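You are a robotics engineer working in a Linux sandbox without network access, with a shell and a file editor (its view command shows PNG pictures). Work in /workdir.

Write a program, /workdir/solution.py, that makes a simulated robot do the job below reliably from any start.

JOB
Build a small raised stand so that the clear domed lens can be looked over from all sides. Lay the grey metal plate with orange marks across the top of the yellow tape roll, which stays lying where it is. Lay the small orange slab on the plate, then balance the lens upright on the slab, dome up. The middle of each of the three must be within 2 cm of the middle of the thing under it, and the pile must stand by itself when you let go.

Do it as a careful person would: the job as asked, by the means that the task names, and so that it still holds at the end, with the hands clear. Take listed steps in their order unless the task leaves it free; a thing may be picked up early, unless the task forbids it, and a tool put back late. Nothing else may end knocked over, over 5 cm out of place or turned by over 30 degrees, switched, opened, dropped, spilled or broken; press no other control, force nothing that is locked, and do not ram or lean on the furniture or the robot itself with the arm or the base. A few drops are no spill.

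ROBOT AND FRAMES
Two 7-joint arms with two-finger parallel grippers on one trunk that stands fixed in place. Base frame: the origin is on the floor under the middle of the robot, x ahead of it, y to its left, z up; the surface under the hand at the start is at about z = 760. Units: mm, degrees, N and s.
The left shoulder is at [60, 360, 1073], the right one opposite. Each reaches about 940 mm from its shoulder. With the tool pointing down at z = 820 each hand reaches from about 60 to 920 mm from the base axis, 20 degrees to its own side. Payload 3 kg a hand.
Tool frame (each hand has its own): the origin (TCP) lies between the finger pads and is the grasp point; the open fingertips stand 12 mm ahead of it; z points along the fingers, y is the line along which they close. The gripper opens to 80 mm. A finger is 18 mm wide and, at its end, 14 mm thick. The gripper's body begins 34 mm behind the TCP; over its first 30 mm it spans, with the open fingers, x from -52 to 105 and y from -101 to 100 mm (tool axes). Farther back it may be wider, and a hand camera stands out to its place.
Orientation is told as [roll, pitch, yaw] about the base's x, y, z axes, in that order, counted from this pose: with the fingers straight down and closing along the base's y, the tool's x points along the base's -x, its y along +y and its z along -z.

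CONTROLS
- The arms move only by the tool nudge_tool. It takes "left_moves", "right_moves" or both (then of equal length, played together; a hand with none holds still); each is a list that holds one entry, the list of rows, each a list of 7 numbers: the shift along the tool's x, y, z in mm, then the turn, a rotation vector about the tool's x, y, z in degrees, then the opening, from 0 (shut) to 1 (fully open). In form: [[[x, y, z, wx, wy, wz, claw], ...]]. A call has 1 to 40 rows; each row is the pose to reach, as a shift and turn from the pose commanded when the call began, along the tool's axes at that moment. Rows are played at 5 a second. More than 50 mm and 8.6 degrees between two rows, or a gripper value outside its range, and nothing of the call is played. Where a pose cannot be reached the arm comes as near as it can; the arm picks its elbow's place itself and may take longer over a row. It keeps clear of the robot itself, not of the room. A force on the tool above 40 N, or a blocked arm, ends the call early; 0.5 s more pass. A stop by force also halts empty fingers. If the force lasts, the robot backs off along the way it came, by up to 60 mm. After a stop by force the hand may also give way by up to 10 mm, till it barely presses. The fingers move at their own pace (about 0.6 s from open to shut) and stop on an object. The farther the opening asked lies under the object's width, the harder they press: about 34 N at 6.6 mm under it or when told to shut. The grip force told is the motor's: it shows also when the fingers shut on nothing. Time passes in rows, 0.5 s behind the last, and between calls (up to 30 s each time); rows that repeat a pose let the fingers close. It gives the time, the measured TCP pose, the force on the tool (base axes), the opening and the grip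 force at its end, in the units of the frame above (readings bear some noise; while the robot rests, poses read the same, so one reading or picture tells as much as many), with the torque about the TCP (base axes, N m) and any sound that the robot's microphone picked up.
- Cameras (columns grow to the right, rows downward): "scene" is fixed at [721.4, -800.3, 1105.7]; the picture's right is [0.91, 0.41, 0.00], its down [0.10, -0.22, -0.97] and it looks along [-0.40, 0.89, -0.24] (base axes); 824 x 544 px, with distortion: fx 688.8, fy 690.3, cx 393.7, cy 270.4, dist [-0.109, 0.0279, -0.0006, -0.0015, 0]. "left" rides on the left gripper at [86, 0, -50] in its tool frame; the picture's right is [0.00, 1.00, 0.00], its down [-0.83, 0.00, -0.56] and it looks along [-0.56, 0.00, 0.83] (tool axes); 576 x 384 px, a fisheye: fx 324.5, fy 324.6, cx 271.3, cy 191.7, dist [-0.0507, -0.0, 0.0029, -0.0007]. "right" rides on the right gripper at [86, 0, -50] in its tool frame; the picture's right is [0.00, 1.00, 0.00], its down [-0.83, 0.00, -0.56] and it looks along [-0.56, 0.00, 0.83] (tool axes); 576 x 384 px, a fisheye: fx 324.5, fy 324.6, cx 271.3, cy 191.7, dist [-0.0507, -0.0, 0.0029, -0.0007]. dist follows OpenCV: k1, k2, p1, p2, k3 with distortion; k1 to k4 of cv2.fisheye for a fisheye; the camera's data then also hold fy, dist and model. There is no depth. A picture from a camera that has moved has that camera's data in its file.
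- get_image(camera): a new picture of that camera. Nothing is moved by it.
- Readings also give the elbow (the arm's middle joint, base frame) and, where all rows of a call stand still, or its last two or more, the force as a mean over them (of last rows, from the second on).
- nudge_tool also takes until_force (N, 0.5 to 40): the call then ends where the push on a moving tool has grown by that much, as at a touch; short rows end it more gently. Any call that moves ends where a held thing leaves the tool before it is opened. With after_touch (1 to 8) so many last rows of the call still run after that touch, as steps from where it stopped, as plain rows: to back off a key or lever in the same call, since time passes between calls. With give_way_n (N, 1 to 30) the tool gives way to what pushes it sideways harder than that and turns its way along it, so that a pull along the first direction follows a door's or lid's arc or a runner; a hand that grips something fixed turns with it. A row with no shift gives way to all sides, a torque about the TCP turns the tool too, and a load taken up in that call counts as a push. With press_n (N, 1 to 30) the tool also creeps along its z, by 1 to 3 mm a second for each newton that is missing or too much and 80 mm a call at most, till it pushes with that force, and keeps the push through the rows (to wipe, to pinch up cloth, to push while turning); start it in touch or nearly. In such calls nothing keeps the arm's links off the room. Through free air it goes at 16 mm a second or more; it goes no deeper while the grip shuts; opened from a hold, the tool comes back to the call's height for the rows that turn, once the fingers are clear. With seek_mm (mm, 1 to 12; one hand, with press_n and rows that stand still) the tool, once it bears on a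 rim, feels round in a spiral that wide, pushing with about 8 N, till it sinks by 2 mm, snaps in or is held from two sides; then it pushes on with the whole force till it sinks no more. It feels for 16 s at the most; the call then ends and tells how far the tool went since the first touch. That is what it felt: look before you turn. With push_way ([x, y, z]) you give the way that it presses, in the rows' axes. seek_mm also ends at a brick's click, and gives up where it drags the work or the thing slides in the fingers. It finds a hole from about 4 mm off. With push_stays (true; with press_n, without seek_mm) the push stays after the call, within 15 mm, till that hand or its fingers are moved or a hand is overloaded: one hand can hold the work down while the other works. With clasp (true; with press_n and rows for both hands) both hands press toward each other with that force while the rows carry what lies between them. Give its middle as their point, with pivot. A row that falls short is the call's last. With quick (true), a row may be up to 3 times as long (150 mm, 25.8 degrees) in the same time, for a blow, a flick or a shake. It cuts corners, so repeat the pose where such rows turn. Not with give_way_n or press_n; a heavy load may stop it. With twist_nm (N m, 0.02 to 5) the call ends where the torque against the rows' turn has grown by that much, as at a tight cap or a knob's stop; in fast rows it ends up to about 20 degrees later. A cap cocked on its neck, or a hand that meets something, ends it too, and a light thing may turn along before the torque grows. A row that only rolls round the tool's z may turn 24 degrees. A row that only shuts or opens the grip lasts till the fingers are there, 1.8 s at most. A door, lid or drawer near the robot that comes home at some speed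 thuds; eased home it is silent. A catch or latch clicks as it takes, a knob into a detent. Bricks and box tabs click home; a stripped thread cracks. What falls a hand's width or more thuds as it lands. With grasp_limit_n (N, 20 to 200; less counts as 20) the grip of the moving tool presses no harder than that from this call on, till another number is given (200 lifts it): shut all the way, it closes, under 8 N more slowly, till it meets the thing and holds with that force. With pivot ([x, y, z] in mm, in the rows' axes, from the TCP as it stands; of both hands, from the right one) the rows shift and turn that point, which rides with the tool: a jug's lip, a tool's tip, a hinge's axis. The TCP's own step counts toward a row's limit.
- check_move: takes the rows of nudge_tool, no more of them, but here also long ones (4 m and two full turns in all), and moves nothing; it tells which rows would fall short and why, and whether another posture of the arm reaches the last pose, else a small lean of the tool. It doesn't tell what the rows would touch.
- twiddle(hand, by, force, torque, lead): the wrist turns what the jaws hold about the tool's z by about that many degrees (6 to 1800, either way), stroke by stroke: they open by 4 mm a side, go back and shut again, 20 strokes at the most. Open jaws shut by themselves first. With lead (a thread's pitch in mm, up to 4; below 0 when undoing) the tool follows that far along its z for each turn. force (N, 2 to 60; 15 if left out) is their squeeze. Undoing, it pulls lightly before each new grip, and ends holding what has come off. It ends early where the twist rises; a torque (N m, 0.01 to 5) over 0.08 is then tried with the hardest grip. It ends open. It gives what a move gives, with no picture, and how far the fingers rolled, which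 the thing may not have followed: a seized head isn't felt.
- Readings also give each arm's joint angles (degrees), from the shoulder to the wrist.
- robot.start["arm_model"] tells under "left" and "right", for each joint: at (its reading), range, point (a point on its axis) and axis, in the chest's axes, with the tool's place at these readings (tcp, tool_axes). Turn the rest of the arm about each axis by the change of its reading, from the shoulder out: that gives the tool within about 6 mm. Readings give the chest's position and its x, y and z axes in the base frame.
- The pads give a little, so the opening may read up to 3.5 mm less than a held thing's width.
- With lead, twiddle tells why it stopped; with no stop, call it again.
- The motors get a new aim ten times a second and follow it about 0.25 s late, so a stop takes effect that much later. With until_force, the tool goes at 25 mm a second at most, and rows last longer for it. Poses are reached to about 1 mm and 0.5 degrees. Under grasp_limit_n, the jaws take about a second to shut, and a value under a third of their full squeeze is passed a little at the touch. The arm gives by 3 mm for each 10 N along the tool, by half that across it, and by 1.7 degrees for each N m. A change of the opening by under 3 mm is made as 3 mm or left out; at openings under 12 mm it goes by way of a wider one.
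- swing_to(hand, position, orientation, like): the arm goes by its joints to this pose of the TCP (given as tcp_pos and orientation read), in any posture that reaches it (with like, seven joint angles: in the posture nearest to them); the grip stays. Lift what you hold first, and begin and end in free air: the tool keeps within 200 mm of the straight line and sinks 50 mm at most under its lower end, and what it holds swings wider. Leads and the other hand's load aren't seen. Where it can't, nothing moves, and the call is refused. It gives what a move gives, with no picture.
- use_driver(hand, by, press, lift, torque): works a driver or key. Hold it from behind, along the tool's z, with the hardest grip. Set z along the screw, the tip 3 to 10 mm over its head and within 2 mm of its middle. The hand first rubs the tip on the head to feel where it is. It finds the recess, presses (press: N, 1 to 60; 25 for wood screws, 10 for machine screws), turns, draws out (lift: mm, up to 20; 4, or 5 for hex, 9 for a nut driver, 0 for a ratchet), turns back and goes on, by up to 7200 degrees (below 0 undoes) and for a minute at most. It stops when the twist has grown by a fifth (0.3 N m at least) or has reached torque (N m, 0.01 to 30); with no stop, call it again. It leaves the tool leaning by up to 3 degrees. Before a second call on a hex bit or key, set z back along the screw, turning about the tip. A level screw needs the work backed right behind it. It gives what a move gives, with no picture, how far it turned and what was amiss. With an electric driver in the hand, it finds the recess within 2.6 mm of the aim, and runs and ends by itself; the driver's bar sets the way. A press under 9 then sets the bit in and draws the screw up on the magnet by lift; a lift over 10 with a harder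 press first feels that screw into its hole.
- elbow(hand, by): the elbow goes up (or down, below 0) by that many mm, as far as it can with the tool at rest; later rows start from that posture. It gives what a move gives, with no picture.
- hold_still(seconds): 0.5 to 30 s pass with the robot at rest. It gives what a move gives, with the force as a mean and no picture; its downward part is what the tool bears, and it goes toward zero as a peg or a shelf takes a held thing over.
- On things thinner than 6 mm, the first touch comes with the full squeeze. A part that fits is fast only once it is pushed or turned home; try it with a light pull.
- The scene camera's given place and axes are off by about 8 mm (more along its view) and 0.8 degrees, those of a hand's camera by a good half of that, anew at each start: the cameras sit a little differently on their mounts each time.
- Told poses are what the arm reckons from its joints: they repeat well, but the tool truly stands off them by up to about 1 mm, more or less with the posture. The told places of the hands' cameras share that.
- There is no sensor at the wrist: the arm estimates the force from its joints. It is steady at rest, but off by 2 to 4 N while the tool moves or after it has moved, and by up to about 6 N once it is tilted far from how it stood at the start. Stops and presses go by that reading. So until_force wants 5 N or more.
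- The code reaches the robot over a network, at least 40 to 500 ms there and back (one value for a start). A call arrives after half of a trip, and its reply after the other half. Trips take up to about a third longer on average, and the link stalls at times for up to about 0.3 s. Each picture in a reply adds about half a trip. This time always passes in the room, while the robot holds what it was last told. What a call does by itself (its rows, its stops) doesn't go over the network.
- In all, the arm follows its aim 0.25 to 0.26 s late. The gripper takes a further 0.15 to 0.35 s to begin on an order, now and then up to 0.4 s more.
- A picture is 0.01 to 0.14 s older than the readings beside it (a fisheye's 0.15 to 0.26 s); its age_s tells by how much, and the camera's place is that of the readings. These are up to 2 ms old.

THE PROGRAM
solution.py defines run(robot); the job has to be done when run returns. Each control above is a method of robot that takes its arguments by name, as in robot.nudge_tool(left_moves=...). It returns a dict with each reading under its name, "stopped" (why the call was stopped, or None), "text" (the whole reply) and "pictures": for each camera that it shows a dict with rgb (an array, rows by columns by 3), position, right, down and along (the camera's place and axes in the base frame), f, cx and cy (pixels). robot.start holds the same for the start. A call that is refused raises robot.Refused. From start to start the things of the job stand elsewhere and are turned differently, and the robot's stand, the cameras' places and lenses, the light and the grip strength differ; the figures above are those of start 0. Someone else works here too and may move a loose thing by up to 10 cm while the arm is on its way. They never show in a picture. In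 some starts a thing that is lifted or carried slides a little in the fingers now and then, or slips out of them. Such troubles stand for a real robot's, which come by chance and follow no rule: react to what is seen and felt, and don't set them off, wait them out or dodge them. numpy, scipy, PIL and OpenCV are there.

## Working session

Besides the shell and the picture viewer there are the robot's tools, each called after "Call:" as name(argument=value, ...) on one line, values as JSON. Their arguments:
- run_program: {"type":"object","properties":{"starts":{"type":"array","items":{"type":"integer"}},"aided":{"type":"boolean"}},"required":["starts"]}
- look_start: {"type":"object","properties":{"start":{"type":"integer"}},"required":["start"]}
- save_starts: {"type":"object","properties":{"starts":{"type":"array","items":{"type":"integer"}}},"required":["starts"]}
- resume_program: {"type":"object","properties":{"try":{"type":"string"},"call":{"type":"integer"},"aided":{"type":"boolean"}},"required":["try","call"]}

Start 0 reads:
t: 0.0
left_tcp_pos: [620.8, 209.9, 1014.3]
left_orientation: [0.0, 0.0, 0.0]
left_wrist_force: [0.0, 0.0, 0.0]
left_torque: [0.0, 0.0, 0.0]
left_grip_width: 80.0
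left_grip_force: 0.1
left_joint angles: [9.8, 8.8, 5.3, 116.0, -1.0, 55.2, 15.7]
left_elbow: [187.0, 330.0, 1373.1]
right_tcp_pos: [453.2, -300.9, 1045.6]
right_orientation: [0.0, 0.0, -0.1]
right_wrist_force: [0.0, 0.0, 0.0]
right_torque: [0.0, 0.0, 0.0]
right_grip_width: 80.0
right_grip_force: 0.0
right_joint angles: [3.9, -24.6, 4.5, 147.9, 2.2, 56.7, 6.8]
right_elbow: [2.9, -356.9, 1394.9]
chest position: [0.0, 0.1, 1073.2]
chest axes: [[1.0, -0.0004, 0.0], [0.0004, 1.0, 0.0], [0.0, 0.0, 1.0]]
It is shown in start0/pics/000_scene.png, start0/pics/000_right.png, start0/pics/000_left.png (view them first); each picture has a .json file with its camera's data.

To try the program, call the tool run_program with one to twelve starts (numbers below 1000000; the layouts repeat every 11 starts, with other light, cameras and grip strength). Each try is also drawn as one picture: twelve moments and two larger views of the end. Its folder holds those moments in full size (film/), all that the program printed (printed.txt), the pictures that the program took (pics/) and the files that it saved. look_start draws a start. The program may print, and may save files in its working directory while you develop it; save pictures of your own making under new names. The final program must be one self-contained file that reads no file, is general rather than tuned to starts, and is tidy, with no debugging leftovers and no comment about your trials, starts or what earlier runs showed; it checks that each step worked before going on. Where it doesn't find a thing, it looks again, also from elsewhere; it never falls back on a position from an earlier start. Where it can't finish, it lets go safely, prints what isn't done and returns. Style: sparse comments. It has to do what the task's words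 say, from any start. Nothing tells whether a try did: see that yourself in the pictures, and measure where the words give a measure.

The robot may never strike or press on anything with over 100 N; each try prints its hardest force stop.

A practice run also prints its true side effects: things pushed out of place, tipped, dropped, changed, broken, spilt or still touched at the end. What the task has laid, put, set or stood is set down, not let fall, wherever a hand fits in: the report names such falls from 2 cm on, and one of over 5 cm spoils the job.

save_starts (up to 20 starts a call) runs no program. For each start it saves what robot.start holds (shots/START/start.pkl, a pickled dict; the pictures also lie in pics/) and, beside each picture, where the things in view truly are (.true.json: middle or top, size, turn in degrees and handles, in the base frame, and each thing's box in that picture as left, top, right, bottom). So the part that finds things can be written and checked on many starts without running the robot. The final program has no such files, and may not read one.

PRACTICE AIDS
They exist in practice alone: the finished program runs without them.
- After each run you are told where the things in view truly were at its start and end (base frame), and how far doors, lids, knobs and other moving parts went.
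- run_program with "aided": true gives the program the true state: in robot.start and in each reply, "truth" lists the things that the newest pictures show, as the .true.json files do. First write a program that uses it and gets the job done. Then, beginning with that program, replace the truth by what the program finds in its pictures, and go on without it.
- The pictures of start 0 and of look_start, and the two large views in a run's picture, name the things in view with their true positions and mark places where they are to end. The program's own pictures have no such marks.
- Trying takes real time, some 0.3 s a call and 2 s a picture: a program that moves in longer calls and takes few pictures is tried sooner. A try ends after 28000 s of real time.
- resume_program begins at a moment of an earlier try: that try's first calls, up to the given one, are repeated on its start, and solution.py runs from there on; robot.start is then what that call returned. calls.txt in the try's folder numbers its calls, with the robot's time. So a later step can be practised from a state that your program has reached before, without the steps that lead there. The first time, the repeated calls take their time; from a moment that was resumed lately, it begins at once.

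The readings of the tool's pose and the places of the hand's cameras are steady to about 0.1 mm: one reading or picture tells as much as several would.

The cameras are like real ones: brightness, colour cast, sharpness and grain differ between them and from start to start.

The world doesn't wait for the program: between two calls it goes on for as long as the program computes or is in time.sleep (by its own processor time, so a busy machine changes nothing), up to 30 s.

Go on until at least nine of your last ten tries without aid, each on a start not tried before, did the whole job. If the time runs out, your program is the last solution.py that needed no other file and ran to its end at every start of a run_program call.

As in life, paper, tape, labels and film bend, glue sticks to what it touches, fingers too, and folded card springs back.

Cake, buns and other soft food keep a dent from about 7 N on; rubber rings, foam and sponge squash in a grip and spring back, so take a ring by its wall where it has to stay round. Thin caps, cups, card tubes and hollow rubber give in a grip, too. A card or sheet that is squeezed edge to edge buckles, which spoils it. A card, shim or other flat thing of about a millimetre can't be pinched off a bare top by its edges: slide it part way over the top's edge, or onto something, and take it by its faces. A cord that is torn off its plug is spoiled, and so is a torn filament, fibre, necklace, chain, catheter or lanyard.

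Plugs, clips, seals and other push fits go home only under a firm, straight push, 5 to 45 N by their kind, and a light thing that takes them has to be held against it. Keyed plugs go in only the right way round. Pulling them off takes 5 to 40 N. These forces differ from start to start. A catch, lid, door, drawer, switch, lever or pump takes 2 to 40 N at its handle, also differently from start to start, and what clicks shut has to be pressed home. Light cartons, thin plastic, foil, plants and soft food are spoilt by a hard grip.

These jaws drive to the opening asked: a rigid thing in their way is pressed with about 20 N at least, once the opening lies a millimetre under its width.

```bash
cd /workdir; ls -laR . | head -50; cat start0/pics/*.json; nproc; free -g; python3 -c "import numpy, scipy, cv2, PIL, sys; print(sys.version, numpy.__version__, scipy.__version__, cv2.__version__)"; pip list 2>/dev/null
```

```text
.:
total 16
drwxr-xr-x  4 agent agent 4096 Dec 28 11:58 .
drwxr-xr-x 22 root  root  4096 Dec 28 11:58 ..
drwxr-xr-x  2 agent agent 4096 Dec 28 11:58 pics
drwxr-xr-x  3 agent agent 4096 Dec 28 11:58 start0

./pics:
total 8
drwxr-xr-x 2 agent agent 4096 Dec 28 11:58 .
drwxr-xr-x 4 agent agent 4096 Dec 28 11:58 ..

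./start0:
total 12
drwxr-xr-x 3 agent agent 4096 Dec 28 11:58 .
drwxr-xr-x 4 agent agent 4096 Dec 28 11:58 ..
drwxr-xr-x 2 agent agent 4096 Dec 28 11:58 pics

./start0/pics:
total 1248
drwxr-xr-x 2 agent agent   4096 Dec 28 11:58 .
drwxr-xr-x 3 agent agent   4096 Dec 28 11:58 ..
-rw-r--r-- 1 agent agent    269 Jan  1  1970 000_left.json
-rw-r--r-- 1 agent agent 305309 Jan  1  1970 000_left.png
-rw-r--r-- 1 agent agent    270 Jan  1  1970 000_right.json
-rw-r--r-- 1 agent agent 318533 Jan  1  1970 000_right.png
-rw-r--r-- 1 agent agent    274 Jan  1  1970 000_scene.json
-rw-r--r-- 1 agent agent 627851 Jan  1  1970 000_scene.png
{"position": [534.9, 210.2, 1065.6], "right": [0.0011, 1.0, 0.0003], "down": [0.8267, -0.0011, 0.5627], "along": [0.5627, -0.0004, -0.8267], "f": 324.5, "cx": 271.3, "cy": 191.7, "fy": 324.6, "dist": [-0.0507, -0.0, 0.0029, -0.0007], "model": "fisheye", "age_s": 0.204}{"position": [367.2, -300.7, 1096.1], "right": [0.0019, 1.0, -0.0003], "down": [0.8268, -0.0015, 0.5626], "along": [0.5626, -0.0013, -0.8268], "f": 324.5, "cx": 271.3, "cy": 191.7, "fy": 324.6, "dist": [-0.0507, -0.0, 0.0029, -0.0007], "model": "fisheye", "age_s": 0.23}{"position": [721.4, -800.3, 1105.7], "right": [0.9135, 0.4068, 0.0], "down": [0.0968, -0.2174, -0.9713], "along": [-0.3952, 0.8872, -0.238], "f": 688.8, "cx": 393.7, "cy": 270.4, "fy": 690.3, "dist": [-0.109, 0.0279, -0.0006, -0.0015, 0], "model": "radial", "age_s": 0.113}2
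               total        used        free      shared  buff/cache   available
Mem:               3           0           3           0           0           3
Swap:              0           0           0
3.13.15 (main, Aug  5 2026, 12:25:43) [GCC 15.3.0] 2.3.5 1.16.1 4.12.0
```

View /workdir/start0/pics/000_scene.png

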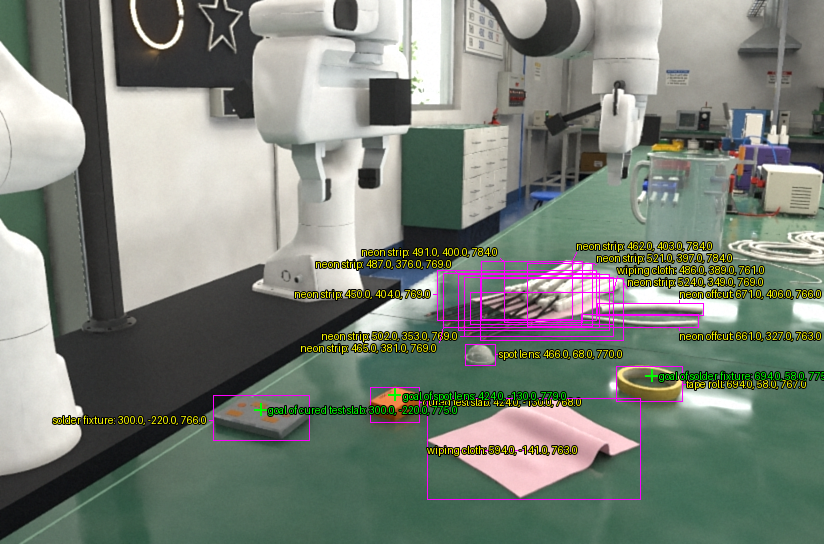

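View /workdir/start0/pics/000_right.png

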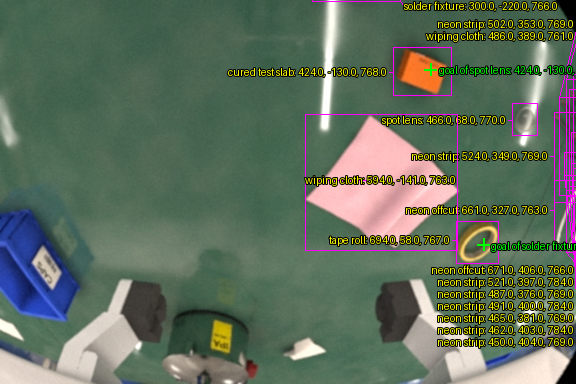

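View /workdir/start0/pics/000_left.png

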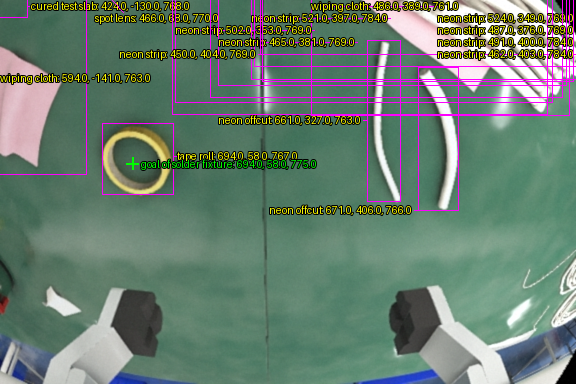

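Call:
save_starts(starts=[0,1,2,3,4,5,6,7,8,9,10,11,12,13,14,15,16,17,18,19])

```text
shots/0: start.pkl, pics/000_scene.true.json, pics/000_right.true.json, pics/000_left.true.json
shots/1: start.pkl, pics/000_scene.true.json, pics/000_right.true.json, pics/000_left.true.json
shots/2: start.pkl, pics/000_scene.true.json, pics/000_right.true.json, pics/000_left.true.json
shots/3: start.pkl, pics/000_scene.true.json, pics/000_right.true.json, pics/000_left.true.json
shots/4: start.pkl, pics/000_scene.true.json, pics/000_right.true.json, pics/000_left.true.json
shots/5: start.pkl, pics/000_scene.true.json, pics/000_right.true.json, pics/000_left.true.json
shots/6: start.pkl, pics/000_scene.true.json, pics/000_right.true.json, pics/000_left.true.json
shots/7: start.pkl, pics/000_scene.true.json, pics/000_right.true.json, pics/000_left.true.json
shots/8: start.pkl, pics/000_scene.true.json, pics/000_right.true.json, pics/000_left.true.json
shots/9: start.pkl, pics/000_scene.true.json, pics/000_right.true.json, pics/000_left.true.json
shots/10: start.pkl, pics/000_scene.true.json, pics/000_right.true.json, pics/000_left.true.json
shots/11: start.pkl, pics/000_scene.true.json, pics/000_right.true.json, pics/000_left.true.json
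shots/12: start.pkl, pics/000_scene.true.json, pics/000_right.true.json, pics/000_left.true.json
shots/13: start.pkl, pics/000_scene.true.json, pics/000_right.true.json, pics/000_left.true.json
shots/14: start.pkl, pics/000_scene.true.json, pics/000_right.true.json, pics/000_left.true.json
shots/15: start.pkl, pics/000_scene.true.json, pics/000_right.true.json, pics/000_left.true.json
shots/16: start.pkl, pics/000_scene.true.json, pics/000_right.true.json, pics/000_left.true.json
shots/17: start.pkl, pics/000_scene.true.json, pics/000_right.true.json, pics/000_left.true.json
shots/18: start.pkl, pics/000_scene.true.json, pics/000_right.true.json, pics/000_left.true.json
shots/19: start.pkl, pics/000_scene.true.json, pics/000_right.true.json, pics/000_left.true.json
```

```bash
cd /workdir; ls -R shots/0; cat shots/0/pics/000_scene.true.json; echo; python3 -c "
import pickle
s=pickle.load(open('shots/0/start.pkl','rb'))
for k,v in s.items():
    if k=='pictures':
        for c,p in v.items(): print(c,{a:(b if a!='rgb' else b.shape) for a,b in p.items()})
    else: print(k,':',v)
"
```

```text
shots/0:
pics
start.pkl

shots/0/pics:
000_left.json
000_left.png
000_left.true.json
000_right.json
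000_right.png
000_right.true.json
000_scene.json
000_scene.png
000_scene.true.json
{"time_s": 0.0, "things": [{"name": "solder fixture", "centre": [300.0, -220.0, 766.0], "size": [90.0, 60.0, 12.0], "yaw": 180.0, "tilt": 0, "foot_top_z": [760.0, 772.0], "box": [213, 395, 309, 440]}, {"name": "tape roll", "centre": [694.0, 58.0, 767.0], "size": [80.0, 76.0, 14.0], "yaw": 102.0, "tilt": 0, "foot_top_z": [760.0, 774.0], "box": [616, 366, 682, 401]}, {"name": "cured test slab", "centre": [424.0, -130.0, 768.0], "size": [50.0, 36.0, 16.0], "yaw": -102.0, "tilt": 0, "foot_top_z": [760.0, 776.0], "box": [370, 387, 419, 422]}, {"name": "spot lens", "centre": [466.0, 68.0, 770.0], "size": [42.0, 42.0, 21.0], "yaw": 22.0, "tilt": 0, "foot_top_z": [760.0, 781.0], "box": [465, 344, 495, 365]}, {"name": "neon offcut", "centre": [661.0, 327.0, 763.0], "corners": [[567.0, 317.0, 763.0], [750.0, 361.0, 763.0], [750.0, 361.0, 763.0], [567.0, 317.0, 763.0]], "top_z": 763.0, "box": [581, 314, 698, 327]}, {"name": "neon offcut", "centre": [671.0, 406.0, 766.0], "corners": [[592.0, 361.0, 766.0], [759.0, 429.0, 766.0], [759.0, 429.0, 766.0], [592.0, 361.0, 766.0]], "top_z": 766.0, "box": [597, 303, 703, 315]}, {"name": "neon strip", "centre": [524.0, 349.0, 769.0], "size": [440.0, 14.0, 15.0], "yaw": -111.0, "tilt": 0, "foot_top_z": [761.0, 777.0], "box": [480, 278, 623, 340]}, {"name": "wiping cloth", "centre": [486.0, 389.0, 761.0], "corners": [[508.0, 263.0, 761.0], [606.0, 434.0, 761.0], [461.0, 520.0, 761.0], [363.0, 349.0, 761.0]], "top_z": 762.0, "own_corners": [[461.0, 520.0, 761.0], [363.0, 349.0, 761.0], [508.0, 263.0, 761.0], [606.0, 434.0, 761.0]], "lies_open": 1.0, "box": [470, 292, 613, 324]}, {"name": "neon strip", "centre": [502.0, 353.0, 769.0], "size": [440.0, 14.0, 15.0],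 "yaw": -112.0, "tilt": 0, "foot_top_z": [761.0, 777.0], "box": [464, 277, 613, 336]}, {"name": "wiping cloth", "centre": [594.0, -141.0, 763.0], "corners": [[604.0, -255.0, 761.0], [697.0, -107.0, 761.0], [591.0, -26.0, 761.0], [486.0, -186.0, 761.0]], "top_z": 777.0, "own_corners": [[591.0, -26.0, 761.0], [486.0, -186.0, 761.0], [604.0, -255.0, 761.0], [697.0, -107.0, 761.0]], "lies_open": 0.95, "box": [427, 398, 640, 499]}, {"name": "neon strip", "centre": [521.0, 397.0, 784.0], "size": [410.0, 14.0, 15.0], "yaw": -94.0, "tilt": 0, "foot_top_z": [776.0, 792.0], "box": [527, 263, 592, 326]}, {"name": "neon strip", "centre": [487.0, 376.0, 769.0], "size": [440.0, 14.0, 15.0], "yaw": -113.0, "tilt": 0, "foot_top_z": [761.0, 777.0], "box": [458, 274, 609, 330]}, {"name": "neon strip", "centre": [491.0, 400.0, 784.0], "size": [410.0, 14.0, 15.0], "yaw": -97.0, "tilt": 0, "foot_top_z": [776.0, 792.0], "box": [504, 261, 582, 322]}, {"name": "neon strip", "centre": [465.0, 381.0, 769.0], "size": [440.0, 14.0, 15.0], "yaw": -115.0, "tilt": 0, "foot_top_z": [761.0, 777.0], "box": [443, 273, 599, 327]}, {"name": "neon strip", "centre": [462.0, 403.0, 784.0], "size": [410.0, 14.0, 15.0], "yaw": -99.0, "tilt": 0, "foot_top_z": [776.0, 792.0], "box": [481, 261, 572, 319]}, {"name": "neon strip", "centre": [450.0, 404.0, 769.0], "size": [440.0, 14.0, 15.0], "yaw": -116.0, "tilt": 0, "foot_top_z": [761.0, 777.0], "box": [437, 270, 596, 320]}]}
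stopped : None
text : t: 0.0
left_tcp_pos: [620.8, 209.9, 1014.3]
left_orientation: [0.0, 0.0, 0.0]
left_wrist_force: [0.0, 0.0, 0.0]
left_torque: [0.0, 0.0, 0.0]
left_grip_width: 80.0
left_grip_force: 0.1
left_joint angles: [9.8, 8.8, 5.3, 116.0, -1.0, 55.2, 15.7]
left_elbow: [187.0, 330.0, 1373.1]
right_tcp_pos: [453.2, -300.9, 1045.6]
right_orientation: [0.0, 0.0, -0.1]
right_wrist_force: [0.0, 0.0, 0.0]
right_torque: [0.0, 0.0, 0.0]
right_grip_width: 80.0
right_grip_force: 0.0
right_joint angles: [3.9, -24.6, 4.5, 147.9, 2.2, 56.7, 6.8]
right_elbow: [2.9, -356.9, 1394.9]
chest position: [0.0, 0.1, 1073.2]
chest axes: [[1.0, -0.0004, 0.0], [0.0004, 1.0, 0.0], [0.0, 0.0, 1.0]]
t : 0.0
left_tcp_pos : [620.8, 209.9, 1014.3]
left_orientation : [0.0, 0.0, 0.0]
left_wrist_force : [0.0, 0.0, 0.0]
left_torque : [0.0, 0.0, 0.0]
left_grip_width : 80.0
left_grip_force : 0.1
left_joint angles : [9.8, 8.8, 5.3, 116.0, -1.0, 55.2, 15.7]
left_elbow : [187.0, 330.0, 1373.1]
right_tcp_pos : [453.2, -300.9, 1045.6]
right_orientation : [0.0, 0.0, -0.1]
right_wrist_force : [0.0, 0.0, 0.0]
right_torque : [0.0, 0.0, 0.0]
right_grip_width : 80.0
right_grip_force : 0.0
right_joint angles : [3.9, -24.6, 4.5, 147.9, 2.2, 56.7, 6.8]
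right_elbow : [2.9, -356.9, 1394.9]
chest position : [0.0, 0.1, 1073.2]
chest axes : [[1.0, -0.0004, 0.0], [0.0004, 1.0, 0.0], [0.0, 0.0, 1.0]]
scene {'position': array([ 721.4, -800.3, 1105.7]), 'right': array([0.9135, 0.4068, 0.    ]), 'down': array([ 0.0968, -0.2174, -0.9713]), 'along': array([-0.3952,  0.8872, -0.238 ]), 'f': 688.8, 'cx': 393.7, 'cy': 270.4, 'fy': 690.3, 'dist': array([-0.109 ,  0.0279, -0.0006, -0.0015,  0.    ]), 'model': 'radial', 'age_s': 0.113, 'rgb': (544, 824, 3)}
right {'position': array([ 367.2, -300.7, 1096.1]), 'right': array([ 1.9e-03,  1.0e+00, -3.0e-04]), 'down': array([ 0.8268, -0.0015,  0.5626]), 'along': array([ 0.5626, -0.0013, -0.8268]), 'f': 324.5, 'cx': 271.3, 'cy': 191.7, 'fy': 324.6, 'dist': array([-0.0507, -0.    ,  0.0029, -0.0007]), 'model': 'fisheye', 'age_s': 0.23, 'rgb': (384, 576, 3)}
left {'position': array([ 534.9,  210.2, 1065.6]), 'right': array([1.1e-03, 1.0e+00, 3.0e-04]), 'down': array([ 0.8267, -0.0011,  0.5627]), 'along': array([ 5.627e-01, -4.000e-04, -8.267e-01]), 'f': 324.5, 'cx': 271.3, 'cy': 191.7, 'fy': 324.6, 'dist': array([-0.0507, -0.    ,  0.0029, -0.0007]), 'model': 'fisheye', 'age_s': 0.204, 'rgb': (384, 576, 3)}
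arm_model : {'left': {'at': [9.83, 8.84, 5.33, 116.01, -1.01, 55.19, 15.67], 'range': [[-164.0, 164.0], [-99.0, 99.0], [-164.0, 164.0], [6.0, 174.0], [-164.0, 164.0], [-33.0, 179.0], [-209.0, 119.0]], 'point': [[60.0, 360.0, 0.0], [60.0, 360.0, 0.0], [107.8, 351.7, 312.2], [186.5, 330.3, 299.6], [535.8, 233.8, 148.2], [535.8, 233.8, 148.2], [620.6, 210.1, 41.2]], 'axis': [[0.0, 0.0, -1.0], [0.1707, 0.9853, 0.0], [-0.1514, 0.0262, -0.9881], [0.2604, 0.9654, -0.0143], [-0.7906, 0.2217, 0.5708], [0.2701, 0.9628, 0.0002], [-0.0001, -0.0001, 1.0]], 'slides': [False, False, False, False, False, False, False], 'tcp': [620.6, 210.1, -58.8], 'tool_axes': [[-1.0, 0.0001, -0.0001], [0.0001, 1.0, 0.0001], [0.0001, 0.0001, -1.0]]}, 'right': {'at': [3.9, -24.64, 4.53, 147.89, 2.24, 56.7, 6.83], 'range': [[-164.0, 164.0], [-99.0, 99.0], [-164.0, 164.0], [6.0, 174.0], [-164.0, 164.0], [-33.0, 179.0], [-209.0, 119.0]], 'point': [[60.0, -360.0, 0.0], [60.0, -360.0, 0.0], [-71.4, -369.0, 287.2], [2.7, -357.4, 321.5], [366.0, -310.9, 179.6], [366.0, -310.9, 179.6], [453.3, -300.5, 72.5]], 'axis': [[0.0, 0.0, 1.0], [-0.068, 0.9977, 0.0], [-0.4159, -0.0283, 0.909], [-0.1394, 0.9897, -0.0329], [0.8299, 0.0986, -0.5491], [-0.1182, 0.993, -0.0003], [-0.0001, -0.0003, -1.0]], 'slides': [False, False, False, False, False, False, False], 'tcp': [453.3, -300.6, -27.5], 'tool_axes': [[-1.0, 0.0007, 0.0001], [0.0007, 1.0, -0.0003], [-0.0001, -0.0003, -1.0]]}}
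```

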